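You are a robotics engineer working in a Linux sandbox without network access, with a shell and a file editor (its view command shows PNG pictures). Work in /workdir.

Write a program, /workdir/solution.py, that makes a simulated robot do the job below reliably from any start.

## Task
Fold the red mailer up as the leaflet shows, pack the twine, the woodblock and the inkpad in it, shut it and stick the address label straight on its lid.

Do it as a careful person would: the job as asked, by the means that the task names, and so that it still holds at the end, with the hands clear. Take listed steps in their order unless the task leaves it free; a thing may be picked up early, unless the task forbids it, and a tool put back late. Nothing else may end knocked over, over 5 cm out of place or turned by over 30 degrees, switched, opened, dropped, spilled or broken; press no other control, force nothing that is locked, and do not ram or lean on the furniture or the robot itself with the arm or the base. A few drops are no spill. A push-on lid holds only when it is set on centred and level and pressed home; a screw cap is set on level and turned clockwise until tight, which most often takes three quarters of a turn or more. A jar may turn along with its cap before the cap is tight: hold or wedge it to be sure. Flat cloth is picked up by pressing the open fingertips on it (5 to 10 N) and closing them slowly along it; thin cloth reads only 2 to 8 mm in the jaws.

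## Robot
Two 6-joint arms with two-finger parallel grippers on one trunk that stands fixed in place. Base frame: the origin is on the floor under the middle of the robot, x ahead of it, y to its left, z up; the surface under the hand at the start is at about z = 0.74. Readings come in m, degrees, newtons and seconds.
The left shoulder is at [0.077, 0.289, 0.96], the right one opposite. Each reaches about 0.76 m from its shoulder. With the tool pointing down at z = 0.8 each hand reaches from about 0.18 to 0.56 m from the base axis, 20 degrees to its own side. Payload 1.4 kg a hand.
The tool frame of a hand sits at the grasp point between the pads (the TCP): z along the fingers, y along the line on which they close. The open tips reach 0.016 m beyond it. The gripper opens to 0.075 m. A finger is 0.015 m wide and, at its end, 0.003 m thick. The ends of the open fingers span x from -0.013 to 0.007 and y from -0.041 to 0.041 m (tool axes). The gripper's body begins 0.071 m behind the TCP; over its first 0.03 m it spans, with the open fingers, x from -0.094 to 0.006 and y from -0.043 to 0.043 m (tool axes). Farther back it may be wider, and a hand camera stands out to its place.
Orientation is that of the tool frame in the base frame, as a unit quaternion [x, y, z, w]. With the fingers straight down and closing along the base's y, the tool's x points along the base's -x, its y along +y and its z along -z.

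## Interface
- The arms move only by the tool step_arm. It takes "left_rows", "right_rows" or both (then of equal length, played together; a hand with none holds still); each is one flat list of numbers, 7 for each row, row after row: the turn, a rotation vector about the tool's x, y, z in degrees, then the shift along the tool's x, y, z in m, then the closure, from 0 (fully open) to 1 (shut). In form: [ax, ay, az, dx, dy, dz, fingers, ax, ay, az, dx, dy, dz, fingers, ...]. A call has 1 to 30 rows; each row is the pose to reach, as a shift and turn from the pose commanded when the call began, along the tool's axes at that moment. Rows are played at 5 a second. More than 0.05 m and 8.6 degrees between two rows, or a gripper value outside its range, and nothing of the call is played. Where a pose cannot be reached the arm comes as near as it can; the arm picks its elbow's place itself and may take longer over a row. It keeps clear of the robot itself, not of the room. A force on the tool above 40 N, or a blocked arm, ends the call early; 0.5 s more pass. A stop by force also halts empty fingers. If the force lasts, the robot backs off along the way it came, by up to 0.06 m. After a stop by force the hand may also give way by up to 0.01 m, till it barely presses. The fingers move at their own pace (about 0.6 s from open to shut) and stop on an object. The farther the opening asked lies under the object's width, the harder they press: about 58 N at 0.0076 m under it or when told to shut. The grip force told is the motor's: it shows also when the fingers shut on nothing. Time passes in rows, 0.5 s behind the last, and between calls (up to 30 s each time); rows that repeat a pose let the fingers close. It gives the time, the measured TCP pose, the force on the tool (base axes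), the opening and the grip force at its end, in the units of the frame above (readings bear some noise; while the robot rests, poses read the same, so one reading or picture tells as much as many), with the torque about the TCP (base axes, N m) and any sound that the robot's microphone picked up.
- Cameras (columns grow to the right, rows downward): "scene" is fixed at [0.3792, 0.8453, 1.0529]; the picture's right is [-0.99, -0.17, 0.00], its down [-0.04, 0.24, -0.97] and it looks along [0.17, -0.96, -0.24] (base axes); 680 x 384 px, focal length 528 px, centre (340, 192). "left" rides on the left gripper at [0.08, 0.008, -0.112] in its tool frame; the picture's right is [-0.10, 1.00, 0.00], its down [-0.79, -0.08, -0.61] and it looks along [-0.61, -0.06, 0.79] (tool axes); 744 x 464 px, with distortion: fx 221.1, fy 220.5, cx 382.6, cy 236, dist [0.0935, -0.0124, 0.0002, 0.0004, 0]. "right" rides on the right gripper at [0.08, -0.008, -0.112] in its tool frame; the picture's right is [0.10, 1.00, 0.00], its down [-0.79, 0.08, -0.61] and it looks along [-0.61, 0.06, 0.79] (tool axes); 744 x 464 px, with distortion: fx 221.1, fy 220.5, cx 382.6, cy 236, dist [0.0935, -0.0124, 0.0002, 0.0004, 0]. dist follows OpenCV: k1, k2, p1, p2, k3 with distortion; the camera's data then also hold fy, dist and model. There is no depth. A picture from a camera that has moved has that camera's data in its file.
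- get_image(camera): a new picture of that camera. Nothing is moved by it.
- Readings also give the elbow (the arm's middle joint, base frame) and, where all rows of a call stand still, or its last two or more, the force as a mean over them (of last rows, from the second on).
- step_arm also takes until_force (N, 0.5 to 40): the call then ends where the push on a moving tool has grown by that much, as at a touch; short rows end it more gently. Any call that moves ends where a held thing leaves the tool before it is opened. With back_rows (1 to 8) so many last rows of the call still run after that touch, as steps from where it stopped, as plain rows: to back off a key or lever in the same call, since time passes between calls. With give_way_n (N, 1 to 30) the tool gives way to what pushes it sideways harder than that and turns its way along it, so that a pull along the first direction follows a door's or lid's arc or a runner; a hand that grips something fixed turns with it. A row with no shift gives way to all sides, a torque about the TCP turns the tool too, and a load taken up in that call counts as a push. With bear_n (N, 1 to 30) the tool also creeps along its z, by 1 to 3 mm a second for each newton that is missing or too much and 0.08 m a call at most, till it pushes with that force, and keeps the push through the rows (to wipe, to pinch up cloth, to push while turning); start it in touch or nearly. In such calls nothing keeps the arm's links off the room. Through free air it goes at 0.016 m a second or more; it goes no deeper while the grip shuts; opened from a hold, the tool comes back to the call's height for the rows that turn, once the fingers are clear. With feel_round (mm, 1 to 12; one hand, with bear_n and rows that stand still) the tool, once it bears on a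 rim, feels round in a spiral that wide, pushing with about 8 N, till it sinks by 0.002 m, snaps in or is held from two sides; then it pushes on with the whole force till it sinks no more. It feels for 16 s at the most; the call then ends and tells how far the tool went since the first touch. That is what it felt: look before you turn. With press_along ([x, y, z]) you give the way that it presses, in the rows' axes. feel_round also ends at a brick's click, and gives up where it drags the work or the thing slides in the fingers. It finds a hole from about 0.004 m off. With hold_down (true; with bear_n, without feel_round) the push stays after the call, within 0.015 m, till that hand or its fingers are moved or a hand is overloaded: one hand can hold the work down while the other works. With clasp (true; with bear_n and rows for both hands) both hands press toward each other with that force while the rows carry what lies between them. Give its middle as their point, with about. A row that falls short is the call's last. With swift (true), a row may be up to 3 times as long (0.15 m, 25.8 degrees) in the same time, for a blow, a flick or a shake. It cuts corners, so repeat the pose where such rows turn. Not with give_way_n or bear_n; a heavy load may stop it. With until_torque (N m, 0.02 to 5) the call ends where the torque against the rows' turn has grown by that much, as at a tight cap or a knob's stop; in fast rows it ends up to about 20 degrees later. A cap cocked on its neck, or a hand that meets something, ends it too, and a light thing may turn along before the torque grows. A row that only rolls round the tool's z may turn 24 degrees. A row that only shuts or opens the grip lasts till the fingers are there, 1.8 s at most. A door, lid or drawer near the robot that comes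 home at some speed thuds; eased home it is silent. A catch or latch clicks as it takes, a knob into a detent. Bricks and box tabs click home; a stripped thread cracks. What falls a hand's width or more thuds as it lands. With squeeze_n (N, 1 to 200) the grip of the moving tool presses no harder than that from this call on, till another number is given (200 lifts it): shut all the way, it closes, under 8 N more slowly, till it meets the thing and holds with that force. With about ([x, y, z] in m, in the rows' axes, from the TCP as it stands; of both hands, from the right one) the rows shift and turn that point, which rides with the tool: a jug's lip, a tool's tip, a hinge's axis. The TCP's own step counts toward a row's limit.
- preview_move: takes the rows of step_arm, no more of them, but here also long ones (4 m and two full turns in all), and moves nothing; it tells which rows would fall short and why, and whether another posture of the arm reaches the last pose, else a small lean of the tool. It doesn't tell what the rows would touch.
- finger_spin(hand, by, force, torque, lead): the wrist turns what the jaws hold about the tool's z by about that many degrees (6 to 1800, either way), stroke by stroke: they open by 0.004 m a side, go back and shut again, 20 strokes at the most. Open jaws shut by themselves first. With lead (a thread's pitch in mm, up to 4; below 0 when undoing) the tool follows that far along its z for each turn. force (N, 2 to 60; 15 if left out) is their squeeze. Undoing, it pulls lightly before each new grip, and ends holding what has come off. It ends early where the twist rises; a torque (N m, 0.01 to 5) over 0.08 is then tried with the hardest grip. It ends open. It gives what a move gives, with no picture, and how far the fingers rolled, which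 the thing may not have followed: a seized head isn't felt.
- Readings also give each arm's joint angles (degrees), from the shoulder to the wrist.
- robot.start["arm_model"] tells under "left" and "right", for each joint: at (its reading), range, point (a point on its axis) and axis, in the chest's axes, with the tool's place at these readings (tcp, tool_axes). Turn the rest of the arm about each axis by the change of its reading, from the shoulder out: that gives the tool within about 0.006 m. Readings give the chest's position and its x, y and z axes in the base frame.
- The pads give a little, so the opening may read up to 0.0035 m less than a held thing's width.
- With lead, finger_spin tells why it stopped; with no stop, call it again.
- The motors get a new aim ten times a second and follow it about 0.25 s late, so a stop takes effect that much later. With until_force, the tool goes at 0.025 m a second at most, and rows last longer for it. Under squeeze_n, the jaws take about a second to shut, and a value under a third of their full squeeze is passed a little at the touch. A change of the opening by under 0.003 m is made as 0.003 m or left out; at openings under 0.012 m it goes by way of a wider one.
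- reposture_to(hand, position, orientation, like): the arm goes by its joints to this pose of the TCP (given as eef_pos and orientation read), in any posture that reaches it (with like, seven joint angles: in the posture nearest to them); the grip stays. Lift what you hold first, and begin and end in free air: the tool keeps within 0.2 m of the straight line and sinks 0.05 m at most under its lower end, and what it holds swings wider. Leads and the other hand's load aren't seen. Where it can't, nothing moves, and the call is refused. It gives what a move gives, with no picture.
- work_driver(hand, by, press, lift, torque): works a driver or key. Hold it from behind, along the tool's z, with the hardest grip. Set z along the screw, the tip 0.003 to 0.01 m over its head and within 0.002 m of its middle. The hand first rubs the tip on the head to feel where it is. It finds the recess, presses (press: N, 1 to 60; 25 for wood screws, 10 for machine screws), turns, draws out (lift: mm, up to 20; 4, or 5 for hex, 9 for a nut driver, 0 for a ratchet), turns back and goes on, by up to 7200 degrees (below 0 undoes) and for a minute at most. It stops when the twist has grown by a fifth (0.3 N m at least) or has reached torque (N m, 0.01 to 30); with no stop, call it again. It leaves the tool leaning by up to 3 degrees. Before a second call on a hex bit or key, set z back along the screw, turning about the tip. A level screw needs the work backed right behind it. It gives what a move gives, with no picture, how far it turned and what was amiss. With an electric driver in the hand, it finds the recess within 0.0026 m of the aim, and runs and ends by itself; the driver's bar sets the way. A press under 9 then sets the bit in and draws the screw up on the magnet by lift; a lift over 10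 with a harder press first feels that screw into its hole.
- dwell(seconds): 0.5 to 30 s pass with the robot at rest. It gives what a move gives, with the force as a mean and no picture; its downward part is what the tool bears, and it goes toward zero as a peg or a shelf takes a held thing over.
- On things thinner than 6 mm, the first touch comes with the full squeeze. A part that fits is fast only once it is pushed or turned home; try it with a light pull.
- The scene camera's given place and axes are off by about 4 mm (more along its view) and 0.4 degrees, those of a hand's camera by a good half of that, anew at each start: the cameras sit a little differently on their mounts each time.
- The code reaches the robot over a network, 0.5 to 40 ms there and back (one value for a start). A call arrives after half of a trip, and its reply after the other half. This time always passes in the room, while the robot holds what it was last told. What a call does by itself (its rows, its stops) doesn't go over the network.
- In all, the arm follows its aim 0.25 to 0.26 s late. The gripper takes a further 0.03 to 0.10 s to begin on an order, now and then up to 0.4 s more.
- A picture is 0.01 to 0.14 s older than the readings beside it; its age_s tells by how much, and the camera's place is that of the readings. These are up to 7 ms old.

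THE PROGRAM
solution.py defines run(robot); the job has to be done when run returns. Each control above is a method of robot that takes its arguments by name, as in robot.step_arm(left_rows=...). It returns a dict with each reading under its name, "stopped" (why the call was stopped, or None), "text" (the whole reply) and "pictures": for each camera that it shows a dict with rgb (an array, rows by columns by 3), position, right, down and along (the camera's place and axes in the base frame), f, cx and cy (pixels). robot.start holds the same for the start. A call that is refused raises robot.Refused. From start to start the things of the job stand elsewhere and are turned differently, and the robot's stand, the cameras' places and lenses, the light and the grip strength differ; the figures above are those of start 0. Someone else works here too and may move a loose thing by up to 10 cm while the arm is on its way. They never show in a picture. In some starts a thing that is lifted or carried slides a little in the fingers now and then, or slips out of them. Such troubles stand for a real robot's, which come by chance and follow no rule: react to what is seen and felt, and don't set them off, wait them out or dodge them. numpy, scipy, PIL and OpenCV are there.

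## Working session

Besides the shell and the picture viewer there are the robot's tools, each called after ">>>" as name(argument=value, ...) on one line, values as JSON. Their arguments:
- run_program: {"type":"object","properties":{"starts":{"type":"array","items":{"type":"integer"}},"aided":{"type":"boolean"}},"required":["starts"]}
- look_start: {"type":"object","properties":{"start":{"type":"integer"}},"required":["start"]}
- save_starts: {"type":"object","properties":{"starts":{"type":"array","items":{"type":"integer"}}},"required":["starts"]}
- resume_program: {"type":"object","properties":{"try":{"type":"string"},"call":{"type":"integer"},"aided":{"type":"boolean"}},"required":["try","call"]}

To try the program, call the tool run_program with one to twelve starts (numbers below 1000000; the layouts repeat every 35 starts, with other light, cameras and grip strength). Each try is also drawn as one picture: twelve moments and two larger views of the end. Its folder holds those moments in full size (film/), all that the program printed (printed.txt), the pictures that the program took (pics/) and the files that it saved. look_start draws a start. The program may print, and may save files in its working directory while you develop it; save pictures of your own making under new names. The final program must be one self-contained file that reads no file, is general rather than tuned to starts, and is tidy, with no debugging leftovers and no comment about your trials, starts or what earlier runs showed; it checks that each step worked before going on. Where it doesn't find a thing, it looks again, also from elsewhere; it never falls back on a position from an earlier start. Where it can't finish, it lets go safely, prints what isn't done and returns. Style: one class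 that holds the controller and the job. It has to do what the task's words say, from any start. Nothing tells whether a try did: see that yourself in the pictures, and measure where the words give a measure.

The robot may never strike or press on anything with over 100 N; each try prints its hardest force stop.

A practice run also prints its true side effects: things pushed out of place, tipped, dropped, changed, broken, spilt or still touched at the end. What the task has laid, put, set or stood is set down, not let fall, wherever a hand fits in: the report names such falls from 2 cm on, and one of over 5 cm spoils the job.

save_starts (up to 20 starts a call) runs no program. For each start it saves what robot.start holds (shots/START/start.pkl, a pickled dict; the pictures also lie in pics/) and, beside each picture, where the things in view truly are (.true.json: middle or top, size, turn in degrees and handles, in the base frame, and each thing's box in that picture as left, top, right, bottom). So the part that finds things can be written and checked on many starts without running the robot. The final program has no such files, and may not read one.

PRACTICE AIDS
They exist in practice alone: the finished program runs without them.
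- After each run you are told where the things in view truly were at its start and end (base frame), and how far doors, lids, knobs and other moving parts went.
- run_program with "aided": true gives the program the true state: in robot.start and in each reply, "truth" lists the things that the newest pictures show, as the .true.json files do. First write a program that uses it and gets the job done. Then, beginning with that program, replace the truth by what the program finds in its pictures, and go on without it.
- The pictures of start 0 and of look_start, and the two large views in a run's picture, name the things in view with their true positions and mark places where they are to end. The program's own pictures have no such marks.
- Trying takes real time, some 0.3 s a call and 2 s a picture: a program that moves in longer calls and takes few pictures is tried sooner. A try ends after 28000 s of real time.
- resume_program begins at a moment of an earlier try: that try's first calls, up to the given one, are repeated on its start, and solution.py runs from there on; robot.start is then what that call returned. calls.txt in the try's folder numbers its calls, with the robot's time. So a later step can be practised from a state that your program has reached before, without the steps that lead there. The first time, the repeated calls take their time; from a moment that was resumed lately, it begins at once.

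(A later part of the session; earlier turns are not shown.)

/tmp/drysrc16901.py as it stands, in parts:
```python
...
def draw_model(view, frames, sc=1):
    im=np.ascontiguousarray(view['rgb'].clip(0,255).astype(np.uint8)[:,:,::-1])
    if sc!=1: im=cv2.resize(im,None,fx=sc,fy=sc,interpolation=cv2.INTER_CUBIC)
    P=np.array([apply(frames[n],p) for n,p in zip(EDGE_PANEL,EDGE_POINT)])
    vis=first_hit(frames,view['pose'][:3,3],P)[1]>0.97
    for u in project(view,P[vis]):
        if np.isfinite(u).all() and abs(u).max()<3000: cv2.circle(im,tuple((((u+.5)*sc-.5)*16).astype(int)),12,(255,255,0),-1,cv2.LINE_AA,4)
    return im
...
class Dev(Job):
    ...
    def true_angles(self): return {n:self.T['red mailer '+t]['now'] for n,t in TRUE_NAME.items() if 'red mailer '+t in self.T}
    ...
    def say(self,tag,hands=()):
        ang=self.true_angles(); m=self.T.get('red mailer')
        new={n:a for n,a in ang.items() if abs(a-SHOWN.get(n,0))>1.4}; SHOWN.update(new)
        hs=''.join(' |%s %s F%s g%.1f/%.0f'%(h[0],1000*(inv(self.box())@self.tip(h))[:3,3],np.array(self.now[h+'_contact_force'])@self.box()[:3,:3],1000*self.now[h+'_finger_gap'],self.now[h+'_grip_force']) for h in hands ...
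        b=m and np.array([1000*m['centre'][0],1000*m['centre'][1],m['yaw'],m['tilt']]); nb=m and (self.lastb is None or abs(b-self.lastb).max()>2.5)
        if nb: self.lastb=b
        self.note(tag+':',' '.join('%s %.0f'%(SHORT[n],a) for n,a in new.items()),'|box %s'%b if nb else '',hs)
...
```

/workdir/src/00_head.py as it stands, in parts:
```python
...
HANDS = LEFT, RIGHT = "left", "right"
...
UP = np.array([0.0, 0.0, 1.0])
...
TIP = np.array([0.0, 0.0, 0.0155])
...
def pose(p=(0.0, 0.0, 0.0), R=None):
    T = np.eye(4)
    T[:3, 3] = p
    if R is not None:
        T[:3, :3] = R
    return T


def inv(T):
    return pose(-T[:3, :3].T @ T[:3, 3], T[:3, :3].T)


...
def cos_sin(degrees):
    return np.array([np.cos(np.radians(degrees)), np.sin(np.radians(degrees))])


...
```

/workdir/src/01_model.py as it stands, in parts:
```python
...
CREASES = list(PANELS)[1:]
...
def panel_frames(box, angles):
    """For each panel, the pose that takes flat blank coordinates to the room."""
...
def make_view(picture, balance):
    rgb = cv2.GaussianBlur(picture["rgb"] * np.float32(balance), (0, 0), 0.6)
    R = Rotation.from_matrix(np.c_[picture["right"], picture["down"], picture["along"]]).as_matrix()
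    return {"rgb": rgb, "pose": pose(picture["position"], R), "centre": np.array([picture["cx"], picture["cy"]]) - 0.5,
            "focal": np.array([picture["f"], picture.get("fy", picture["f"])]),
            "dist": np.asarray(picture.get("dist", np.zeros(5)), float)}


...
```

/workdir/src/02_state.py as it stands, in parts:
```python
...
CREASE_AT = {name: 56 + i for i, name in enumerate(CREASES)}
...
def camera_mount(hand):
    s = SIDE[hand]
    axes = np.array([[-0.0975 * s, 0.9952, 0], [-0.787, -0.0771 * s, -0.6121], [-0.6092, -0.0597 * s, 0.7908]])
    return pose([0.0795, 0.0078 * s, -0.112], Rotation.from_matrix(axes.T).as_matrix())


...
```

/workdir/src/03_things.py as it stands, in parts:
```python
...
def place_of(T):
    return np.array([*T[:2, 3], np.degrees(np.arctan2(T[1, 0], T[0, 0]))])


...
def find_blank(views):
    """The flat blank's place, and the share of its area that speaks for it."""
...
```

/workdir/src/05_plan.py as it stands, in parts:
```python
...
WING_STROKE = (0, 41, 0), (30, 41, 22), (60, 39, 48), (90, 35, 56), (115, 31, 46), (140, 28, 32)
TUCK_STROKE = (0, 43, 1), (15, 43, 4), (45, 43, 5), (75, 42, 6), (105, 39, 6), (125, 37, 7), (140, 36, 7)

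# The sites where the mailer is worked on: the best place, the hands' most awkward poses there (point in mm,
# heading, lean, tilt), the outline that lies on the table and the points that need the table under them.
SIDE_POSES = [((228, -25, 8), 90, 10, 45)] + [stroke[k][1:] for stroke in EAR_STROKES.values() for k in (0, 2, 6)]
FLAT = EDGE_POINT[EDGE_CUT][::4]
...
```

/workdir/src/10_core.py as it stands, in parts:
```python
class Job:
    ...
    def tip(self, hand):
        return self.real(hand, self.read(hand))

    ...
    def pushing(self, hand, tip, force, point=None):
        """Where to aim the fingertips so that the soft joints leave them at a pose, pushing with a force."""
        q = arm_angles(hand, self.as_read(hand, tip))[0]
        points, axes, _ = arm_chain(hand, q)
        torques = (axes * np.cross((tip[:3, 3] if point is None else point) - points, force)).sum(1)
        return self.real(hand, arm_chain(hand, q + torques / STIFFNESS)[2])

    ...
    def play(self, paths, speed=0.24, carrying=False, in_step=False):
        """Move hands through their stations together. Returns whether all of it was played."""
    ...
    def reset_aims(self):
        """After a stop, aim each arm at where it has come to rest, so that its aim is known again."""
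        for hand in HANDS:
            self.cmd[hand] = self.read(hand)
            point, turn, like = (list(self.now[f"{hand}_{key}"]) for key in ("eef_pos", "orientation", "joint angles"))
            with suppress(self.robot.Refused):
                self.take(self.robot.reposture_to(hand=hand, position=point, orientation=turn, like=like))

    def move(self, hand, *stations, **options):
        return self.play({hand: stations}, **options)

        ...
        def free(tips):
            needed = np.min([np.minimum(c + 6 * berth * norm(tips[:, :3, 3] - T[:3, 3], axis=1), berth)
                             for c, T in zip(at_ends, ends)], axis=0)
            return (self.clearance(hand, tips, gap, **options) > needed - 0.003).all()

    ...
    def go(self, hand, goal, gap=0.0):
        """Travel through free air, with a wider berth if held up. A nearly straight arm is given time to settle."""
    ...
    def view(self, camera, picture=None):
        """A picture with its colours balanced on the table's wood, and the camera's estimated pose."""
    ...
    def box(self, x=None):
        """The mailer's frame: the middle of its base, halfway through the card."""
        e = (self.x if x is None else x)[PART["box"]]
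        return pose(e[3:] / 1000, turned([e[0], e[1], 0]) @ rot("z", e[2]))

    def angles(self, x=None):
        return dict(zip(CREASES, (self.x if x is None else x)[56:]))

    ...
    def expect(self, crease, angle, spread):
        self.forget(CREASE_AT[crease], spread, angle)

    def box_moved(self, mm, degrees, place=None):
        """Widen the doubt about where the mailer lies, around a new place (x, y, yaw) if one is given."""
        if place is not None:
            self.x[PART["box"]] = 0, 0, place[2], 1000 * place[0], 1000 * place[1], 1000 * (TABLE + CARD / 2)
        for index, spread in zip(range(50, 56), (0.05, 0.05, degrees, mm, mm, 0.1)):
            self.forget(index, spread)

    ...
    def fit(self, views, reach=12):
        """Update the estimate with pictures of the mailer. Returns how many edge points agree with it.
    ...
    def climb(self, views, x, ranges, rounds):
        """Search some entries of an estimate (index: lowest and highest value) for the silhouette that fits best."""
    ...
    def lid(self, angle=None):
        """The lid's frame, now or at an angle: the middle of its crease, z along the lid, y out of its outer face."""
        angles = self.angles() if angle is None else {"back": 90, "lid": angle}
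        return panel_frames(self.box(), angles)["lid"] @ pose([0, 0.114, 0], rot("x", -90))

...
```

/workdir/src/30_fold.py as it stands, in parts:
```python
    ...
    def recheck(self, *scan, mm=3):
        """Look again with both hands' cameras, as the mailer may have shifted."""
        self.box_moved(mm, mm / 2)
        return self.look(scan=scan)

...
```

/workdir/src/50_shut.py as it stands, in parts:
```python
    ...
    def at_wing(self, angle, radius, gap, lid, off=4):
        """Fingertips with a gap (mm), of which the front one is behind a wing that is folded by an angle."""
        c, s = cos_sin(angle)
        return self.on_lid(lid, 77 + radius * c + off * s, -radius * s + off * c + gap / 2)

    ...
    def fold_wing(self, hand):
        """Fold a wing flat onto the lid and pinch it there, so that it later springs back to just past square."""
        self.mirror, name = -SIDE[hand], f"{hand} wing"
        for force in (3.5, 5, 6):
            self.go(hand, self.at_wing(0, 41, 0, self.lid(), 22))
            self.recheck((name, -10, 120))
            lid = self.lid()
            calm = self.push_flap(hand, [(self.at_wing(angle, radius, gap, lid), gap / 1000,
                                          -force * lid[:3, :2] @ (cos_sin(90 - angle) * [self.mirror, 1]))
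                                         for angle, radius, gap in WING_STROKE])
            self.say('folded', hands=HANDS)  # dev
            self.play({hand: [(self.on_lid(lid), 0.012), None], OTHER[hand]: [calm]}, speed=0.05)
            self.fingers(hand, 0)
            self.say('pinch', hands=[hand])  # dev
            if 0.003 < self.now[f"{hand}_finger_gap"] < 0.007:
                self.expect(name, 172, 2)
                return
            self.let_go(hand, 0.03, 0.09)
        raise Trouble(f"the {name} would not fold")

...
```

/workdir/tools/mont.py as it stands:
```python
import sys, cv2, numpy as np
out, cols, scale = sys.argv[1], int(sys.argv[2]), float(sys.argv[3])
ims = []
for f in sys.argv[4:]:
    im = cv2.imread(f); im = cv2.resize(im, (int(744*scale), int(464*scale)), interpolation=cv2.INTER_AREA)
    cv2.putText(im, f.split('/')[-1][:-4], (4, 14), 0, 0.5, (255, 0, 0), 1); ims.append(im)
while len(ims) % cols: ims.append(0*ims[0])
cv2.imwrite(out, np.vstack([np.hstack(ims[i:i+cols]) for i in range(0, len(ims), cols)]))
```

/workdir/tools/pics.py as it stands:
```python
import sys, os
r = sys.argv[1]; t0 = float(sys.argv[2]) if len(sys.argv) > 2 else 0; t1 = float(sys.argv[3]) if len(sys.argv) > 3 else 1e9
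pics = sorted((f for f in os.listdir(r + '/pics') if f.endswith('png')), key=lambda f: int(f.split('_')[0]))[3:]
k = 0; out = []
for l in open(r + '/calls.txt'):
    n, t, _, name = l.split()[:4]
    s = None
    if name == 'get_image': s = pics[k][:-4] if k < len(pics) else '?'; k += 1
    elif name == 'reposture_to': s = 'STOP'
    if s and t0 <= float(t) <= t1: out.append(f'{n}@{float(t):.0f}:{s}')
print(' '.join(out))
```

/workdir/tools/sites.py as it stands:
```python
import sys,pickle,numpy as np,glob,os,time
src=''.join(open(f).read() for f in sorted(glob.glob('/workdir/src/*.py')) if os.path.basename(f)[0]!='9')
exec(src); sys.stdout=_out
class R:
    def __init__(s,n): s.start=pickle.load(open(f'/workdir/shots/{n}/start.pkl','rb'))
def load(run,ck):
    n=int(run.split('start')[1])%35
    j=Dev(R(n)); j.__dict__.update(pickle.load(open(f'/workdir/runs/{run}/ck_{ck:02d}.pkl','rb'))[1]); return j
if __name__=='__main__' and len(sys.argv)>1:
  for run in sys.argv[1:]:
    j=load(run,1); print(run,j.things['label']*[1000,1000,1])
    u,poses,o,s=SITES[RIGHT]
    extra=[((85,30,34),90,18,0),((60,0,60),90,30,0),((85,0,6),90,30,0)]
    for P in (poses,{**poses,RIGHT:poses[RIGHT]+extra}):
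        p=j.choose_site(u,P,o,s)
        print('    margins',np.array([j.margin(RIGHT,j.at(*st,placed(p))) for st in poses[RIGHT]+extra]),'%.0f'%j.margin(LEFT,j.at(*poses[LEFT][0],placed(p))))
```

```bash
cd /workdir; cat > tools/free.py <<'E'
# fit a free camera pose to a picture of the box: prints fingertip in lid coordinates
import sys; args=sys.argv[1:]; sys.argv=sys.argv[:1]
exec(open('/workdir/tools/sites.py').read())
import json
def pic(f):
    d=json.load(open(f+'.json')); d['rgb']=cv2.imread(f+'.png')[:,:,::-1]; return d
class Off(Dev):
    def read(s,h): return s.rd[h]
def offline(run):
    P=f'/workdir/runs/{run}/pics/'
    Off.rd={h:np.eye(4) for h in HANDS}; j=Off(R(8)); j.T={}; j.TT={}
    def load(n):
        cam=n.split('_')[1]; p=pic(P+n)
        if cam in HANDS: j.rd[cam]=j.cmd[cam]=make_view(p,1)['pose']@inv(camera_mount(cam))
        return j.view(cam,p)
    names=sorted((f[:-4] for f in os.listdir(P) if f.endswith('png')),key=lambda f:int(f.split('_')[0]))
    V=[load(n) for n in names[:6]]
    j.box_moved(15,5,find_blank(V[-3:])[1]); j.fit(V[-3:],32)
    for n in names[6:22]: j.fit([load(n)],20)
    return j,load
if __name__=='__main__' and args:
  ims=[]
  for a in args:
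    run,place,*pairs=a.split(':'); j,load=offline(run)
    for c in CREASES: j.expect(c,0 if c in('lid','tuck','right wing','left wing') else 89.5,1)
    j.box_moved(10,4,np.array(eval(place))*[.001,.001,1])
    for k,pair in enumerate(pairs):
        n=int(pair); V=[load('%03d_left'%n),load('%03d_right'%(n+1))]
        j.expect('left wing',172 if k else 0,2)
        rg={52:(j.x[52]-12,j.x[52]+12),53:(j.x[53]-40,j.x[53]+40),54:(j.x[54]-60,j.x[54]+60),CREASE_AT['lid']:(-10,25),CREASE_AT['right wing']:(-40,60)}
        x,_=j.climb(V,j.x,rg,200); j.box_moved(6,3,place_of(j.box(x)))
        for c in('lid','right wing'): j.expect(c,x[CREASE_AT[c]],5)
        for v in V: v['slack']=np.array([.2,.2,.2,1,1,1.])
        j.fit(V,20); j.fit(V,12)
        print(run,n,place_of(j.box())*[1000,1000,1],{c:round(j.angles()[c]) for c in('lid','right wing')},*[1000*(inv(j.lid())@v['pose']@inv(camera_mount(v['camera']))@pose(TIP))[:3,3] for v in V],'gauge',*[1000*(inv(j.lid())@j.tip(h))[:3,3] for h in HANDS])
        ims.append(draw_model(V[1],panel_frames(j.box(),j.angles()))[0:300,260:620])
  while len(ims)%4: ims.append(ims[0]*0)
  cv2.imwrite('/tmp/m.png',np.vstack([np.hstack(ims[i:i+4]) for i in range(0,len(ims),4)]))
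E
python3 tools/free.py "113_start573:(420,0,-105):452:460:467:474" "113_start588:(420,0,-105):452:461" "113_start594:(420,0,-105):435:443"
```

```text
113_start573 452 [423 -3 -106] {'lid': 7, 'right wing': 0} [-120 18 73] [56 2 73] gauge [-119 20 72] [55 -2 71]
113_start573 460 [427 -5 -102] {'lid': 6, 'right wing': -5} [-57 -3 71] [121 25 88] gauge [-55 -2 71] [119 20 84]
113_start573 467 [427 -8 -102] {'lid': 7, 'right wing': 12} [-57 -3 71] [117 24 74] gauge [-56 -1 70] [116 21 72]
113_start573 474 [426 -9 -101] {'lid': 7, 'right wing': 17} [-57 -3 71] [119 23 74] gauge [-57 -0 70] [118 20 73]
113_start588 452 [428 -7 -100] {'lid': 8, 'right wing': 0} [-124 22 70] [55 2 73] gauge [-123 21 71] [54 -2 71]
113_start588 461 [430 -10 -97] {'lid': 7, 'right wing': 0} [-60 -0 69] [121 15 73] gauge [-59 -2 70] [120 10 71]
113_start594 435 [427 -22 -106] {'lid': 3, 'right wing': 47} [-121 19 72] [62 -6 70] gauge [-123 20 73] [55 -8 70]
113_start594 443 [430 -28 -103] {'lid': 7, 'right wing': 0} [-59 0 72] [125 11 73] gauge [-61 -1 72] [117 11 74]
```

View /tmp/m.png

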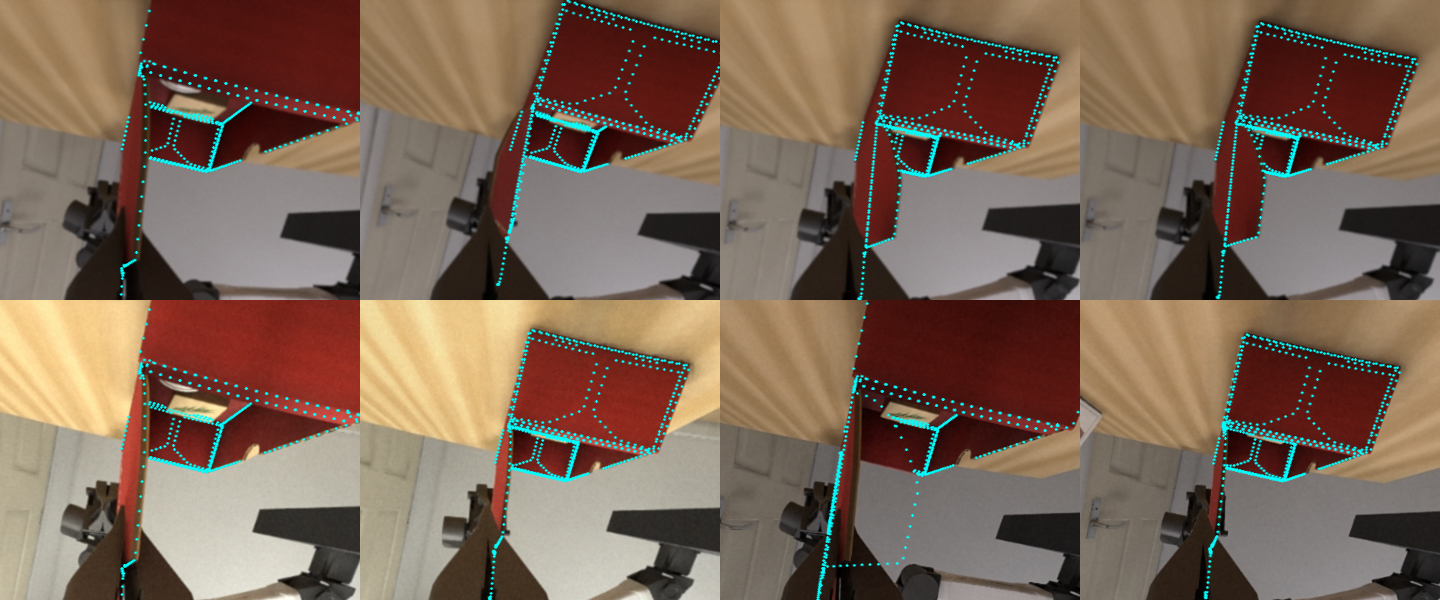

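```bash
cd /workdir; sed -n 1,60p src/01_model.py; cat build.py
```

```text
CARD = 0.003


def mailer_panels():
    """The flat blank in mm (x to the right, y toward the lid): parent, a point on the crease, its axis, outline."""
    def both(half):
        return half + [(-x, y) for x, y in half[::-1]]

    ear = [(85, 59), (135, 60), (137.1, 63), (137.1, 96.5), (112.5, 110.4), (85, 112.2)]
    panels = {
        "base": (None, (0, 0), (1, 0), both([(88, -56.5), (88, 56.5)])),
        "front": ("base", (0, -56.5), (-1, 0), both([(85, -114), (85, -56.5)])),
        "back": ("base", (0, 56.5), (1, 0), both([(85, 56.5), (85, 114)])),
        "lid": ("back", (0, 114), (1, 0), both([(77, 114), (77, 224)])),
        "tuck": ("lid", (0, 224), (1, 0), both([(72, 224), (72, 255), (69.5, 265), (62, 272.3), (52, 275)])),
    }
    sided = {
        "front ear": ("front", 84.8, [(x, -y) for x, y in ear[::-1]]),
        "back ear": ("back", 84.8, ear),
        "outer": ("base", 88.2, [(88, -57.8), (146.2, -57.8), (146.2, 57.8), (88, 57.8)]),
        "top": ("{} outer", 146.2, [(146.2, -53.5), (153, -53.5), (153, 53.5), (146.2, 53.5)]),
        "inner": ("{} top", 153, [(153, -53.5), (209, -50.5), (209, 50.5), (153, 53.5)]),
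        "wing": ("lid", 77, [(77, 116.5), (90, 121), (100, 128.2), (110, 139.2), (118, 150.5), (125.9, 164.5),
                             (125.9, 200.5), (77, 217.5)]),
    }
    for side, s in (("left", -1), ("right", 1)):
        for name, (parent, x, outline) in sided.items():
            panels[f"{side} {name}"] = (parent.format(side), (s * x, 0), (0, -s),
                                        [(s * u, v) for u, v in outline[::s]])
    return {name: (parent, np.array([*at, 0]) / 1000, np.array([*axis, 0.0]), np.array(outline) / 1000)
            for name, (parent, at, axis, outline) in panels.items()}


PANELS = mailer_panels()
CREASES = list(PANELS)[1:]


def lineage(name):
    """A panel and the panels that carry it, without the base."""
    return [] if name == "base" else [name] + lineage(PANELS[name][0])


def panel_frames(box, angles):
    """For each panel, the pose that takes flat blank coordinates to the room."""
    frames = {"base": box}
    for name in CREASES:
        parent, at, axis, _ = PANELS[name]
        R = rot(axis, angles.get(name, 0.0))
        frames[name] = frames[parent] @ pose(at - R @ at, R)
    return frames


def outline_normals(outline):
    step = np.roll(outline, -1, 0) - outline
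    return unit(np.c_[step[:, 1], -step[:, 0]])


def beyond_outline(outline, points):
    """How far plane points lie outside a convex outline (below 0: inside)."""
    normals = outline_normals(outline)
#!/usr/bin/env python3
"""build.py exp/x.py [checkpoint.pkl ...]  -> dev solution.py ;  build.py final -> final solution.py"""
import sys,glob,pickle,base64,os,zlib
final=sys.argv[1]=='final'
fs=[f for f in sorted(glob.glob('/workdir/src/*.py')) if not os.path.basename(f).startswith('8' if final else '9')]
s=''.join(open(f).read() for f in fs)
if final: s=''.join(l for l in s.splitlines(True) if not l.rstrip().endswith('# dev'))
else:
    cks=[pickle.load(open(f,'rb')) for f in sys.argv[2:]]
    s+='\nSAVED=%r\n'%base64.b64encode(zlib.compress(pickle.dumps(cks)))+open(sys.argv[1]).read()
    for f,(t,_) in zip(sys.argv[2:],cks):
        L=[l.split() for l in open(os.path.dirname(f)+'/calls.txt')]
        print('resume',os.path.dirname(f),[l[0] for l in L if len(l)>3 and l[3]=='dwell' and abs(float(l[1])-t)<.16])
compile(s,'s','exec'); open('/workdir/solution.py','w').write(s)
```

```bash
cd /workdir; cat > /tmp/mk.py <<'E'
import sys; sys.argv=sys.argv[:1]
exec(open('/workdir/tools/free.py').read())
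j,load=offline('113_start573')
for c in CREASES: j.expect(c,0 if c in('lid','tuck','right wing','left wing') else 89.5,1)
j.box_moved(5,2,np.array([.423,-.003,-106])); j.expect('lid',7,3)
j.fit([load('452_left'),load('453_right')],20)
j.box_moved(5,2,np.array([.427,-.008,-102])); j.expect('lid',7,3); j.expect('left wing',172,2); j.expect('right wing',12,4)
j.fit([load('467_left'),load('468_right')],20)
print(place_of(j.box())*[1000,1000,1])
j.seated=True
d={k:getattr(j,k) for k in('x','cov','balance','seated')}
d['gap']={LEFT:0.0,RIGHT:0.0}
pickle.dump((649.3,d),open('/workdir/runs/113_start573/ck_x.pkl','wb'))
E
python3 /tmp/mk.py; cat > exp/w.py <<'E'
def experiment(j):
    j.reset_aims(); hand=RIGHT; j.mirror=1; name='right wing'
    j.move(LEFT,j.pushing(LEFT,j.tip(LEFT),-4*UP))
    j.recheck((name,-10,120)); lid=j.lid(); force=5; calm=j.aim(LEFT)
    j.say('start',hands=HANDS)
    for angle,radius,gap in ((0,41,0),(10,41,7),(20,41,15),(30,41,22),(45,40,35),(60,39,48),(90,35,56)):
        tip=j.at_wing(angle,radius,gap,lid); f=-force*lid[:3,:2]@cos_sin(90-angle)
        aim=j.pushing(hand,tip,f)
        j.play({hand:[(aim,gap/1000)],LEFT:[j.pushing(LEFT,calm,-.8*f,tip[:3,3])]},speed=0.07,in_step=True)
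        j.view(RIGHT); j.view(LEFT)
        j.say('%d'%angle,hands=[RIGHT]); print('    tip/aim/is',*[1000*(inv(lid)@T)[:3,3] for T in (tip,aim,j.tip(hand),j.tip(LEFT))],j.true_angles().get(name))
E
python3 build.py exp/w.py runs/113_start573/ck_x.pkl
```

```text
[427 -8 -102]
resume runs/113_start573 []
```

>>> resume_program(try="runs/113_start573", call=425, aided=true)

```text
start 573: the program ran to its end; ended at 661 s after 29 calls; force stops 0; side effects: kit box lid is still touched; kit box left dust is still touched; picture: runs/114_start573/film.png
truly, at the start (base frame, m): red mailer middle [0.286, -0.145, 0.741], turned -119.0 degrees; twine middle [0.538, -0.024, 0.749], turned -108.0 degrees; red mailer inside top [0.289, -0.147, 0.743], turned -119.0 degrees; woodblock middle [0.368, 0.106, 0.749], turned 52.0 degrees; inkpad middle [0.442, 0.084, 0.749], turned -92.0 degrees; address label middle [0.349, -0.437, 0.815], turned -123.0 degrees; red mailer right back ear middle [0.307, -0.282, 0.741], turned to 0.0 degrees (shut 90.0, open 0.0); red mailer right lid wing middle [0.388, -0.313, 0.741], turned to 0.0 degrees (shut 90.0, open 0.0); label feeder middle [0.385, -0.461, 0.777], turned -123.0 degrees; red mailer right outer wall middle [0.23, -0.248, 0.741], turned to -0.0 degrees (shut 90.0, open 0.0); red mailer right wall top middle [0.214, -0.277, 0.741], turned to 0.0 degrees (shut 90.0, open 0.0); red mailer back wall middle [0.361, -0.186, 0.741], turned to -0.0 degrees (shut 90.0, open 0.0); red mailer right inner wall middle [0.199, -0.305, 0.741], turned to 0.0 degrees (shut 90.0, open 0.0); red mailer lid middle [0.435, -0.226, 0.741], turned to -0.0 degrees (shut 90.0, open 0.0); red mailer tuck flap middle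 [0.505, -0.265, 0.741], turned to -0.0 degrees (shut 90.0, open 0.0); red mailer left lid wing middle [0.482, -0.141, 0.741], turned to 0.0 degrees (shut 90.0, open 0.0)
truly, at the end (base frame, m): red mailer middle [0.436, -0.012, 0.741], turned -103.0 degrees; twine middle [0.451, -0.035, 0.752], turned -71.0 degrees; red mailer inside top [0.44, -0.013, 0.743], turned -103.0 degrees; woodblock middle [0.438, 0.019, 0.752], turned -15.0 degrees; inkpad middle [0.403, -0.027, 0.752], turned -13.0 degrees; address label middle [0.349, -0.437, 0.815], turned -123.0 degrees; red mailer left lid wing middle [0.492, 0.033, 0.855], turned to 172.0 degrees (shut 90.0, open 0.0); red mailer right lid wing middle [0.453, -0.115, 0.854], turned to 25.2 degrees (shut 90.0, open 0.0); red mailer lid middle [0.483, -0.023, 0.854], turned to 6.6 degrees (shut 90.0, open 0.0); red mailer left wall top middle [0.454, 0.071, 0.8], turned to 85.1 degrees (shut 90.0, open 0.0); red mailer right wall top middle [0.417, -0.095, 0.8], turned to 83.5 degrees (shut 90.0, open 0.0); red mailer tuck flap middle [0.472, -0.02, 0.933], turned to 1.5 degrees (shut 90.0, open 0.0); red mailer right back ear middle [0.448, -0.102, 0.769], turned to 89.5 degrees (shut 90.0, open 0.0); red mailer left inner wall middle [0.454, 0.067, 0.772], turned to 94.2 degrees (shut 90.0, open 0.0); red mailer left outer wall middle [0.455, 0.074, 0.771], turned to 89.5 degrees (shut 90.0, open 0.0); red mailer right inner wall middle [0.418, -0.091, 0.772], turned to 95.8 degrees (shut 90.0, open 0.0)
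truly, parts that move: red mailer right back ear turns from 90 (shut) to 0 (open) degrees: 0 at the start, -47.9 to 163.6 on the way, 89.5 at the end; red mailer right lid wing turns from 90 (shut) to 0 (open) degrees: 0 at the start, -25.8 to 56.7 on the way, 25.2 at the end; red mailer right outer wall turns from 90 (shut) to 0 (open) degrees: -0 at the start, -0 to 90.5 on the way, 89.6 at the end; red mailer right wall top turns from 90 (shut) to 0 (open) degrees: 0 at the start, -0.5 to 99.2 on the way, 83.5 at the end; red mailer back wall turns from 90 (shut) to 0 (open) degrees: -0 at the start, -0.1 to 153.7 on the way, 91.1 at the end; red mailer right inner wall turns from 90 (shut) to 0 (open) degrees: 0 at the start, 0 to 111.2 on the way, 95.8 at the end; red mailer lid turns from 90 (shut) to 0 (open) degrees: -0 at the start, -39.1 to 10.2 on the way, 6.6 at the end; red mailer tuck flap turns from 90 (shut) to 0 (open) degrees: -0 at the start, -19.6 to 32.4 on the way, 1.5 at the end
```

```bash
cd /workdir; cat runs/114_start573/log.txt; ls runs/114_start573/pics | grep png | tr '\n' ' '; python3 - <<'E'
import cv2,numpy as np,glob
R=sorted(glob.glob('runs/114_start573/pics/*_right.png'))[-8:-1]; L=sorted(glob.glob('runs/114_start573/pics/*_left.png'))[-8:-1]
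a=[cv2.imread(f)[60:320,300:540] for f in R]; b=[cv2.resize(cv2.imread(f)[0:130,320:440],None,fx=2,fy=2) for f in L]
cv2.imwrite('/tmp/m.png',np.vstack([np.hstack(a),np.hstack(b)]))
E
```

```text
[651]  look#1 experiment<run<<module err [-8 4 0] Rwing 12/12
[651] start: lid 6 tuck 2 Lbe 90 Louter 90 Ltop 85 Linner 94 Lwing 172 Rbe 90 Rtop 84 Rwing 12 |box [436 -12 -102 0]  |l [-57 45 126] F[-1 3 4] g4.5/56 |r [116 66 131] F[-0 -0 1] g0.0/42
[654] 0: Rwing 24   |r [117 37 124] F[1 -2 -1] g0.0/42
    tip/aim/is [118 4 71] [117 -12 69] [117 -9 68] [-58 3 69] 24.3
[655] 10: Router 90 Rwing 31   |r [116 35 124] F[0 4 -0] g6.0/0
    tip/aim/is [118 0 71] [116 -16 70] [116 -11 69] [-58 3 69] 31.0
[656] 20: Rwing 37   |r [115 33 125] F[2 1 -0] g14.7/0
    tip/aim/is [117 -3 71] [114 -18 71] [115 -13 69] [-57 3 69] 37.4
[657] 30: Rwing 45   |r [113 30 124] F[2 3 -1] g21.6/0
    tip/aim/is [115 -6 71] [110 -21 72] [113 -16 70] [-57 2 69] 44.6
[658] 45: Rinner 96 Rwing 57   |r [106 26 125] F[2 3 -1] g34.8/0
    tip/aim/is [108 -8 71] [103 -20 73] [106 -19 70] [-56 1 70] 56.7
[659] 60: Rwing 25   |r [94 28 130] F[1 0 0] g47.7/0
    tip/aim/is [100 -8 71] [94 -17 75] [94 -17 75] [-55 1 69] 25.2
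[660] 90:    |r [74 36 132] F[1 -0 2] g55.8/0
    tip/aim/is [81 -7 71] [74 -8 77] [74 -9 77] [-54 -1 69] 25.2
[660] END real 32: lid 7 tuck 2 Lbe 90 Louter 90 Ltop 85 Linner 94 Lwing 172 Rbe 90 Rtop 84 Rinner 96 Rwing 25  
  rel twi [19 20 12] 32 t0 woo [-31 -5 12] 88 t0 ink [22 -29 12] 90 t0 add [434 11 75] -20 t0
470_right.png 474_left.png 475_right.png 478_right.png 479_left.png 481_right.png 482_left.png 484_right.png 485_left.png 487_right.png 488_left.png 490_right.png 491_left.png 493_right.png 494_left.png 496_right.png 497_left.png 498_left.png 499_right.png 500_scene.png 
```

View /tmp/m.png

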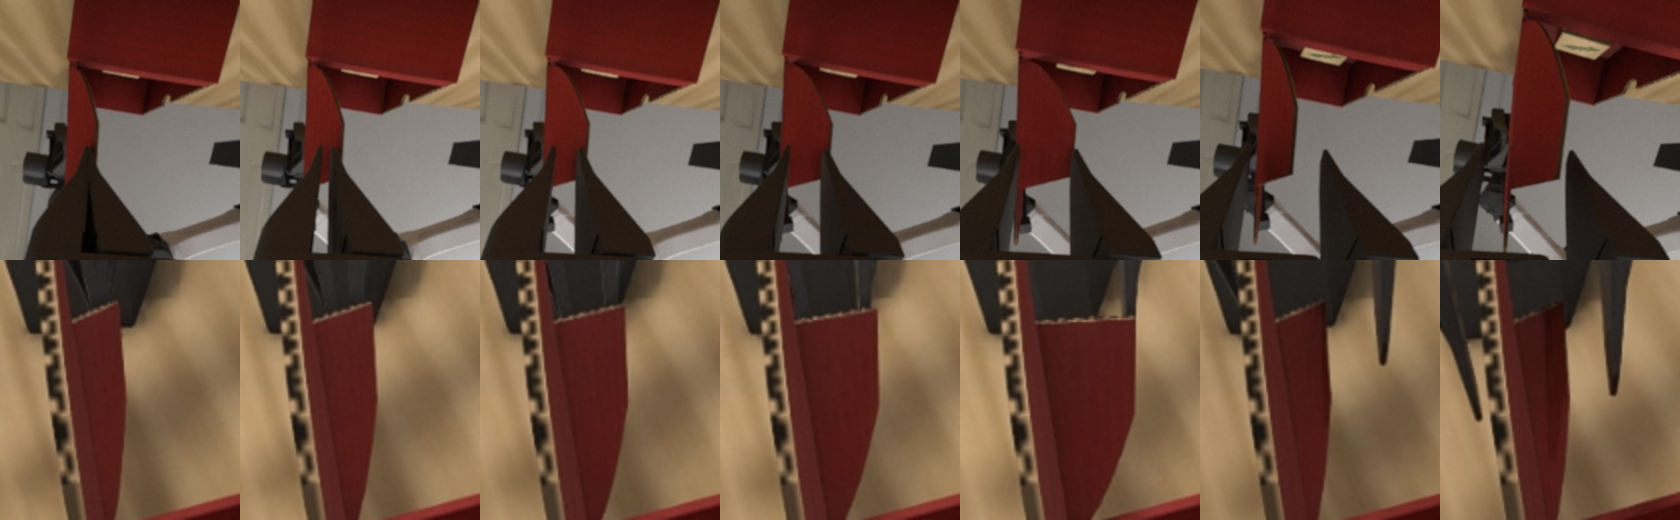

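```bash
cd /workdir; python3 - <<'E'
import sys; sys.path.insert(0,'tools'); from ed import *
sub('50_shut',('''        for force in (3.5, 5, 6):
            self.go(hand, self.at_wing(0, 41, 0, self.lid(), 22))
''','''        for force, inset in WING_EFFORTS:
            self.recheck(mm=4)
            self.go(hand, self.at_wing(0, 41, 0, self.lid(), 22))
'''),('self.at_wing(angle, radius, gap, lid), gap / 1000,','self.at_wing(angle, radius - inset, gap, lid), gap / 1000,'))
sub('05_plan',('''(140, 36, 7)
''','''(140, 36, 7)

# For each attempt at a wing: the force (N), and how much closer to the crease the finger keeps (mm).
WING_EFFORTS = (3.5, 2), (4, 6), (5.5, 8)
'''))
E
cat > exp/w.py <<'E'
def experiment(j):
    global WING_EFFORTS
    WING_EFFORTS=WING_EFFORTS[K:K+1]
    j.reset_aims(); j.mirror=1
    j.move(LEFT,j.pushing(LEFT,j.tip(LEFT),-4*UP))
    j.fold_wing(RIGHT)
K=2
E
python3 build.py exp/w.py runs/113_start573/ck_x.pkl
```

```text
resume runs/113_start573 []
```

>>> resume_program(try="runs/113_start573", call=425, aided=true)

```text
start 573: the program ran to its end; ended at 660 s after 14 calls; force stops 0; side effects: kit box lid is still touched; kit box right dust is still touched; kit box left dust is still touched; picture: runs/115_start573/film.png
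truly, at the start (base frame, m): red mailer middle [0.286, -0.145, 0.741], turned -119.0 degrees; twine middle [0.538, -0.024, 0.749], turned -108.0 degrees; red mailer inside top [0.289, -0.147, 0.743], turned -119.0 degrees; woodblock middle [0.368, 0.106, 0.749], turned 52.0 degrees; inkpad middle [0.442, 0.084, 0.749], turned -92.0 degrees; address label middle [0.349, -0.437, 0.815], turned -123.0 degrees; red mailer right back ear middle [0.307, -0.282, 0.741], turned to 0.0 degrees (shut 90.0, open 0.0); red mailer right lid wing middle [0.388, -0.313, 0.741], turned to 0.0 degrees (shut 90.0, open 0.0); label feeder middle [0.385, -0.461, 0.777], turned -123.0 degrees; red mailer right outer wall middle [0.23, -0.248, 0.741], turned to -0.0 degrees (shut 90.0, open 0.0); red mailer right wall top middle [0.214, -0.277, 0.741], turned to 0.0 degrees (shut 90.0, open 0.0); red mailer back wall middle [0.361, -0.186, 0.741], turned to -0.0 degrees (shut 90.0, open 0.0); red mailer right inner wall middle [0.199, -0.305, 0.741], turned to 0.0 degrees (shut 90.0, open 0.0); red mailer lid middle [0.435, -0.226, 0.741], turned to -0.0 degrees (shut 90.0, open 0.0); red mailer tuck flap middle [0.505, -0.265, 0.741], turned to -0.0 degrees (shut 90.0, open 0.0); red mailer left lid wing middle [0.482, -0.141, 0.741], turned to 0.0 degrees (shut 90.0, open 0.0)
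truly, at the end (base frame, m): red mailer middle [0.439, -0.01, 0.741], turned -102.0 degrees; twine middle [0.454, -0.033, 0.752], turned -70.0 degrees; red mailer inside top [0.442, -0.011, 0.743], turned -102.0 degrees; woodblock middle [0.44, 0.021, 0.752], turned -14.0 degrees; inkpad middle [0.406, -0.026, 0.752], turned -12.0 degrees; address label middle [0.349, -0.437, 0.815], turned -123.0 degrees; red mailer left lid wing middle [0.493, 0.035, 0.854], turned to 172.0 degrees (shut 90.0, open 0.0); red mailer right lid wing middle [0.471, -0.074, 0.854], turned to 172.0 degrees (shut 90.0, open 0.0); red mailer lid middle [0.485, -0.02, 0.854], turned to 7.7 degrees (shut 90.0, open 0.0); red mailer left wall top middle [0.456, 0.073, 0.8], turned to 85.1 degrees (shut 90.0, open 0.0); red mailer right wall top middle [0.421, -0.094, 0.8], turned to 83.5 degrees (shut 90.0, open 0.0); red mailer tuck flap middle [0.473, -0.018, 0.933], turned to 1.5 degrees (shut 90.0, open 0.0); red mailer right back ear middle [0.452, -0.1, 0.769], turned to 89.5 degrees (shut 90.0, open 0.0); red mailer left inner wall middle [0.455, 0.069, 0.772], turned to 94.2 degrees (shut 90.0, open 0.0); red mailer right inner wall middle [0.422, -0.09, 0.772], turned to 95.8 degrees (shut 90.0, open 0.0); red mailer left outer wall middle [0.457, 0.076, 0.771], turned to 89.5 degrees (shut 90.0, open 0.0)
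truly, parts that move: red mailer right back ear turns from 90 (shut) to 0 (open) degrees: 0 at the start, 0 to 89.5 on the way, 89.5 at the end; red mailer right lid wing turns from 90 (shut) to 0 (open) degrees: 0 at the start, 0 to 172 on the way, 172 at the end; red mailer right outer wall turns from 90 (shut) to 0 (open) degrees: -0 at the start, -0 to 89.6 on the way, 89.6 at the end; red mailer right wall top turns from 90 (shut) to 0 (open) degrees: 0 at the start, 0 to 83.5 on the way, 83.5 at the end; red mailer back wall turns from 90 (shut) to 0 (open) degrees: -0 at the start, -0 to 91.1 on the way, 91 at the end; red mailer right inner wall turns from 90 (shut) to 0 (open) degrees: 0 at the start, 0 to 95.8 on the way, 95.8 at the end; red mailer lid turns from 90 (shut) to 0 (open) degrees: -0 at the start, -0 to 7.7 on the way, 7.7 at the end; red mailer tuck flap turns from 90 (shut) to 0 (open) degrees: -0 at the start, -0 to 1.6 on the way, 1.5 at the end
```

```bash
cd /workdir; cat runs/115_start573/log.txt
```

```text
[651]  look#1 fold_wing<experiment<r err [-8 4 0] 
[653]  look#3 fold_wing<experiment<r err [-8 4 0] Rwing 12/12
[657] folded: lid 7 tuck 2 Louter 90 Ltop 85 Linner 94 Lwing 172 Rbe 90 Rtop 84 Rinner 96 Rwing 138 |box [437 -13 -101 0]  |l [-55 43 126] F[-3 5 4] g4.5/56 |r [63 47 131] F[3 -5 1] g32.1/1
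[659] pinch: Rwing 172   |r [57 46 128] F[4 -3 3] g4.2/56
[659] END real 28: lid 8 tuck 2 Louter 90 Ltop 85 Linner 94 Lwing 172 Rbe 90 Rtop 84 Rinner 96 Rwing 172  
  rel twi [18 19 12] 32 t0 woo [-32 -6 12] 88 t0 ink [22 -29 12] 90 t0 add [435 1 75] -21 t0
```

```bash
cd /workdir; sed -i 's/^K=2/K=1/' exp/w.py; python3 build.py exp/w.py runs/113_start573/ck_x.pkl; python3 tools/pics.py runs/113_start561 | tr ' ' '\n' | grep -B3 -A3 STOP | tr '\n' ' '; P=runs/113_start593/pics;  python3 tools/mont.py /tmp/m.png 3 0.8 $P/{293_left,294_right,305_left,306_right}.png runs/113_start593/film/07*.png; sed -n 60,194p src/30_fold.py
```

```text
resume runs/113_start573 []
169@237:194_right 172@240:198_left 173@240:199_right 181@250:STOP 182@251:STOP 186@258:213_left 187@258:214_right 194@272:222_left     def slip_under(self, hand, x, edge, tilt, height):
        """Pass the lower of the open fingers under an edge that is raised to a height. Gives that finger's offset."""
        way, z = np.sign(edge), np.clip(height / 2, 3, 7)
        lower = pose([0, -0.014 * way, 0])
        outside, near, inside = (self.at([x, edge + far * way, z], 0, 0, -way * tilt) @ lower for far in (18, 6, -11))
        self.move(hand, (raised(outside, 0.002), 0.028), near, speed=0.05)
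        self.say('near', hands=[hand])  # dev
        self.move(hand, self.ahead(hand, near), self.ahead(hand, inside), speed=0.05)
        self.say('under', hands=[hand])  # dev
        return lower

    def wall_stroke(self, wall, angles):
        """Stations for the hand that pushes the front (-1) or back (1) wall through some angles."""
        return [self.pushing(LEFT if wall > 0 else RIGHT,
                             self.behind(wall, 22, angle, 46, np.interp(angle, (80, 150), (44, 36))),
                             np.interp(angle, (50, 140, 160), (2, 9, 16)) * self.way([0, *cos_sin(90 + wall * angle)]))
                for angle in angles]

    def push_wall(self, hand, wall):
        """Push a wall that is partly up past square, while the other hand bears on the base, and stay behind it."""
        self.move(hand, (self.at([22, 104 * wall, 12], 0, 0, -44 * wall), 0),
                  self.at([22, 84 * wall, 15], 0, 0, -44 * wall),
                  *self.wall_stroke(wall, (85, 108, 130)), None, None, speed=0.09)
        self.say('held', hands=HANDS)  # dev
        self.retreat(hand, self.behind(wall, 22, 100, 47, 42), self.behind(wall, 22, 35, 55, 44))
        self.lift(OTHER[hand])
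        name = "back" if wall > 0 else "front"
        self.expect(name, 65, 4)
        self.recheck((name, 10, 95), *[("lid", -30, 25)] * (wall > 0), mm=5)

    def raise_front(self):
        """Pry the front wall off the table, get a finger under it and fold it up."""
        for _ in range(6):
            if self.angles()["front"] < 6.5:
                self.go(RIGHT, self.at([30, -100, 60], 0, 0, 15), OPEN)
                self.hold_down(LEFT, [20, 135, 2], 0, 0, -30)
                self.pry(RIGHT, (30, -114), 1, 12, 0.068)
                self.lift(LEFT)
            self.go(RIGHT, self.at([22, -132, 30], 0, 0, 45), 0.028)
            self.recheck(("front", 0, 40))
            if self.angles()["front"] < 6.5:
                continue
            self.hold_down(LEFT, [22, 25, 2], 0, 0, -25)
            lower = self.slip_under(RIGHT, 22, -114, 45, 57 * cos_sin(self.angles()["front"])[1])
            self.move(RIGHT, *[self.pushing(RIGHT, self.behind(-1, 22, angle, 43, 45, 2) @ lower,
                                            self.way([0, *(2 + angle / 16) * cos_sin(90 - angle)]))
                               for angle in (22, 45, 60, 78)], None, None, speed=0.07)
            self.say('lifted', hands=[RIGHT])  # dev
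            self.move(RIGHT, self.behind(-1, 22, 45, 53, 45) @ lower, self.at([22, -128, 20], 0, 0, 45) @ lower,
                      (self.at([22, -128, 14], 0, 0, 44), 0), speed=0.1)
            self.expect("front", 30, 4)
            self.recheck(("front", 0, 60))
            if self.angles()["front"] > 16:
                self.push_wall(RIGHT, -1)
                if self.angles()["front"] > 50:
                    return
            else:
                self.expect("front", 6, 2)
                self.lift(LEFT)
        raise Trouble("the front wall would not come up")

    def lift_lid(self):
        """Take the lid by its loosened tuck flap and draw it upright, and the back wall with it."""
        lower = self.slip_under(LEFT, 0, 274, 48, 51 * cos_sin(self.angles()["tuck"])[1])
        self.move(LEFT, self.behind(1, 0, 10, 201, 48) @ lower, self.behind(1, 0, 22, 199, 48) @ lower, speed=0.1)
        self.move(LEFT, (self.behind(1, 0, 23, 199, 48), 0), None, None, speed=0.04)
        self.say('grip', hands=[LEFT])  # dev
        if self.now["left_finger_gap"] < 0.001:
            return
        radius = norm(1000 * apply(inv(self.box()), self.tip(LEFT)[:3, 3]) - [0, 56.5, 0])
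        arc = [self.pushing(LEFT, self.behind(1, 0, angle, radius, tilt) @ pose(R=rot("y", (45 - angle) / 3.5)),
                            self.way([0, *4 * cos_sin(angle)]))
               for angle, tilt in ((45, 40), (65, 28), (85, 18), (98, 10))]
        self.move(LEFT, *arc, None, None, speed=0.1)
        self.say('up', hands=HANDS)  # dev
        self.retreat(LEFT, self.tip(LEFT), (None, 0.04), None, self.behind(1, 0, 70, radius, 30),
                     self.behind(1, 0, 45, radius + 40, 40))
        for crease, angle in (("back", 44), ("lid", 3), ("tuck", 0)):
            self.expect(crease, angle, 4)
        self.recheck(("back", 5, 65), ("lid", -5, 30))

    def raise_back(self):
        """Pry the tuck flap up, lift the back wall by it and fold the wall up from behind."""
        for _ in range(6):
            if self.angles()["back"] < 8:
                self.go(LEFT, self.at([0, 245, 60]), OPEN)
            self.hold_down(RIGHT, [10, -14, 2], 0, 0, 16)
            if self.angles()["back"] < 8:
                if self.angles()["tuck"] < 12:
                    self.pry(LEFT, (-35, 275), -1, 0, 0.063)
                self.go(LEFT, self.at([0, 286, 36], 0, 0, -48), 0.028)
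                self.recheck(("tuck", 0, 30))
                if self.angles()["tuck"] > 6:
                    self.lift_lid()
            if self.angles()["back"] < 8:
                self.lift(RIGHT)
                continue
            self.move(LEFT, (self.behind(1, 22, np.clip(self.angles()["back"] - 20, 3, 25), 225, 45), 0))
            self.push_wall(LEFT, 1)
            if self.angles()["back"] > 50:
                return
        raise Trouble("the back wall would not come up")

    def square_walls(self):
        """Push both walls toward each other, far past square, so that they spring back to square."""
        walls = {"back": (LEFT, 1), "front": (RIGHT, -1)}
        beyond = dict.fromkeys(walls, 22)
        for _ in range(4):
            self.go(RIGHT, self.behind(-1, 22, 40, 60, 44))
            self.recheck()
            self.play({hand: [self.behind(wall, 22, self.angles()[name] - 12, 46, 44)]
                       for name, (hand, wall) in walls.items()})
            self.play({hand: self.wall_stroke(wall, (85, 105, 125, 140)) for hand, wall in walls.values()}, speed=0.05)
            for share in (0.3, 0.55, 0.8, 1):
                if max(norm(self.now[f"{hand}_contact_force"]) for hand in HANDS) < 31:
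                    self.play({hand: [*self.wall_stroke(wall, [140 + share * beyond[name]]), None]
                               for name, (hand, wall) in walls.items()}, speed=0.015)
            self.wait(4)
            self.say('held', hands=HANDS)  # dev
            self.play({hand: [self.behind(wall, 22, *station)
                              for station in ((135, 47, 36), (105, 50, 40), (50, 80, 44))]
                       for hand, wall in walls.values()}, speed=0.1)
            for name in walls:
                self.expect(name, 88, 4)
                for side in HANDS:
                    self.expect(f"{side} {name} ear", -15, 8)
            self.expect("lid", -15, 5)
            self.recheck(("back", 40, 105), ("front", 40, 105), ("lid", -35, 25), mm=5)
            if min(self.angles()[name] for name in walls) > 83.5:
                return
            for name in walls:
                beyond[name] += np.clip(87 - self.angles()[name], -5, 7)
        if min(self.angles()[name] for name in walls) < 80:
            raise Trouble("the walls would not stay up")
```

>>> resume_program(try="runs/113_start573", call=425, aided=true)

```text
start 573: the program ran to its end; ended at 664 s after 14 calls; force stops 0; side effects: kit box lid is still touched; kit box right dust is still touched; kit box left dust is still touched; picture: runs/116_start573/film.png
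truly, at the start (base frame, m): red mailer middle [0.286, -0.145, 0.741], turned -119.0 degrees; twine middle [0.538, -0.024, 0.749], turned -108.0 degrees; red mailer inside top [0.289, -0.147, 0.743], turned -119.0 degrees; woodblock middle [0.368, 0.106, 0.749], turned 52.0 degrees; inkpad middle [0.442, 0.084, 0.749], turned -92.0 degrees; address label middle [0.349, -0.437, 0.815], turned -123.0 degrees; red mailer right back ear middle [0.307, -0.282, 0.741], turned to 0.0 degrees (shut 90.0, open 0.0); red mailer right lid wing middle [0.388, -0.313, 0.741], turned to 0.0 degrees (shut 90.0, open 0.0); label feeder middle [0.385, -0.461, 0.777], turned -123.0 degrees; red mailer right outer wall middle [0.23, -0.248, 0.741], turned to -0.0 degrees (shut 90.0, open 0.0); red mailer right wall top middle [0.214, -0.277, 0.741], turned to 0.0 degrees (shut 90.0, open 0.0); red mailer back wall middle [0.361, -0.186, 0.741], turned to -0.0 degrees (shut 90.0, open 0.0); red mailer right inner wall middle [0.199, -0.305, 0.741], turned to 0.0 degrees (shut 90.0, open 0.0); red mailer lid middle [0.435, -0.226, 0.741], turned to -0.0 degrees (shut 90.0, open 0.0); red mailer tuck flap middle [0.505, -0.265, 0.741], turned to -0.0 degrees (shut 90.0, open 0.0); red mailer left lid wing middle [0.482, -0.141, 0.741], turned to 0.0 degrees (shut 90.0, open 0.0)
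truly, at the end (base frame, m): red mailer middle [0.437, -0.01, 0.741], turned -102.0 degrees; twine middle [0.452, -0.032, 0.752], turned -71.0 degrees; red mailer inside top [0.441, -0.011, 0.743], turned -102.0 degrees; woodblock middle [0.438, 0.022, 0.752], turned -14.0 degrees; inkpad middle [0.405, -0.025, 0.752], turned -12.0 degrees; address label middle [0.349, -0.437, 0.815], turned -123.0 degrees; red mailer left lid wing middle [0.493, 0.036, 0.855], turned to 172.0 degrees (shut 90.0, open 0.0); red mailer right lid wing middle [0.47, -0.074, 0.855], turned to 172.0 degrees (shut 90.0, open 0.0); red mailer lid middle [0.484, -0.02, 0.854], turned to 6.6 degrees (shut 90.0, open 0.0); red mailer right wall top middle [0.419, -0.093, 0.8], turned to 83.5 degrees (shut 90.0, open 0.0); red mailer left wall top middle [0.455, 0.074, 0.8], turned to 85.1 degrees (shut 90.0, open 0.0); red mailer tuck flap middle [0.474, -0.017, 0.933], turned to 1.5 degrees (shut 90.0, open 0.0); red mailer right back ear middle [0.45, -0.099, 0.769], turned to 89.5 degrees (shut 90.0, open 0.0); red mailer left inner wall middle [0.454, 0.07, 0.772], turned to 94.2 degrees (shut 90.0, open 0.0); red mailer right inner wall middle [0.42, -0.089, 0.772], turned to 95.8 degrees (shut 90.0, open 0.0); red mailer right outer wall middle [0.419, -0.096, 0.771], turned to 89.6 degrees (shut 90.0, open 0.0)
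truly, parts that move: red mailer right back ear turns from 90 (shut) to 0 (open) degrees: 0 at the start, 0 to 89.5 on the way, 89.5 at the end; red mailer right lid wing turns from 90 (shut) to 0 (open) degrees: 0 at the start, 0 to 172 on the way, 172 at the end; red mailer right outer wall turns from 90 (shut) to 0 (open) degrees: -0 at the start, -0 to 89.6 on the way, 89.6 at the end; red mailer right wall top turns from 90 (shut) to 0 (open) degrees: 0 at the start, 0 to 83.5 on the way, 83.5 at the end; red mailer back wall turns from 90 (shut) to 0 (open) degrees: -0 at the start, -0 to 91.1 on the way, 91 at the end; red mailer right inner wall turns from 90 (shut) to 0 (open) degrees: 0 at the start, 0 to 95.8 on the way, 95.8 at the end; red mailer lid turns from 90 (shut) to 0 (open) degrees: -0 at the start, -0 to 6.8 on the way, 6.6 at the end; red mailer tuck flap turns from 90 (shut) to 0 (open) degrees: -0 at the start, -0 to 1.6 on the way, 1.5 at the end
```

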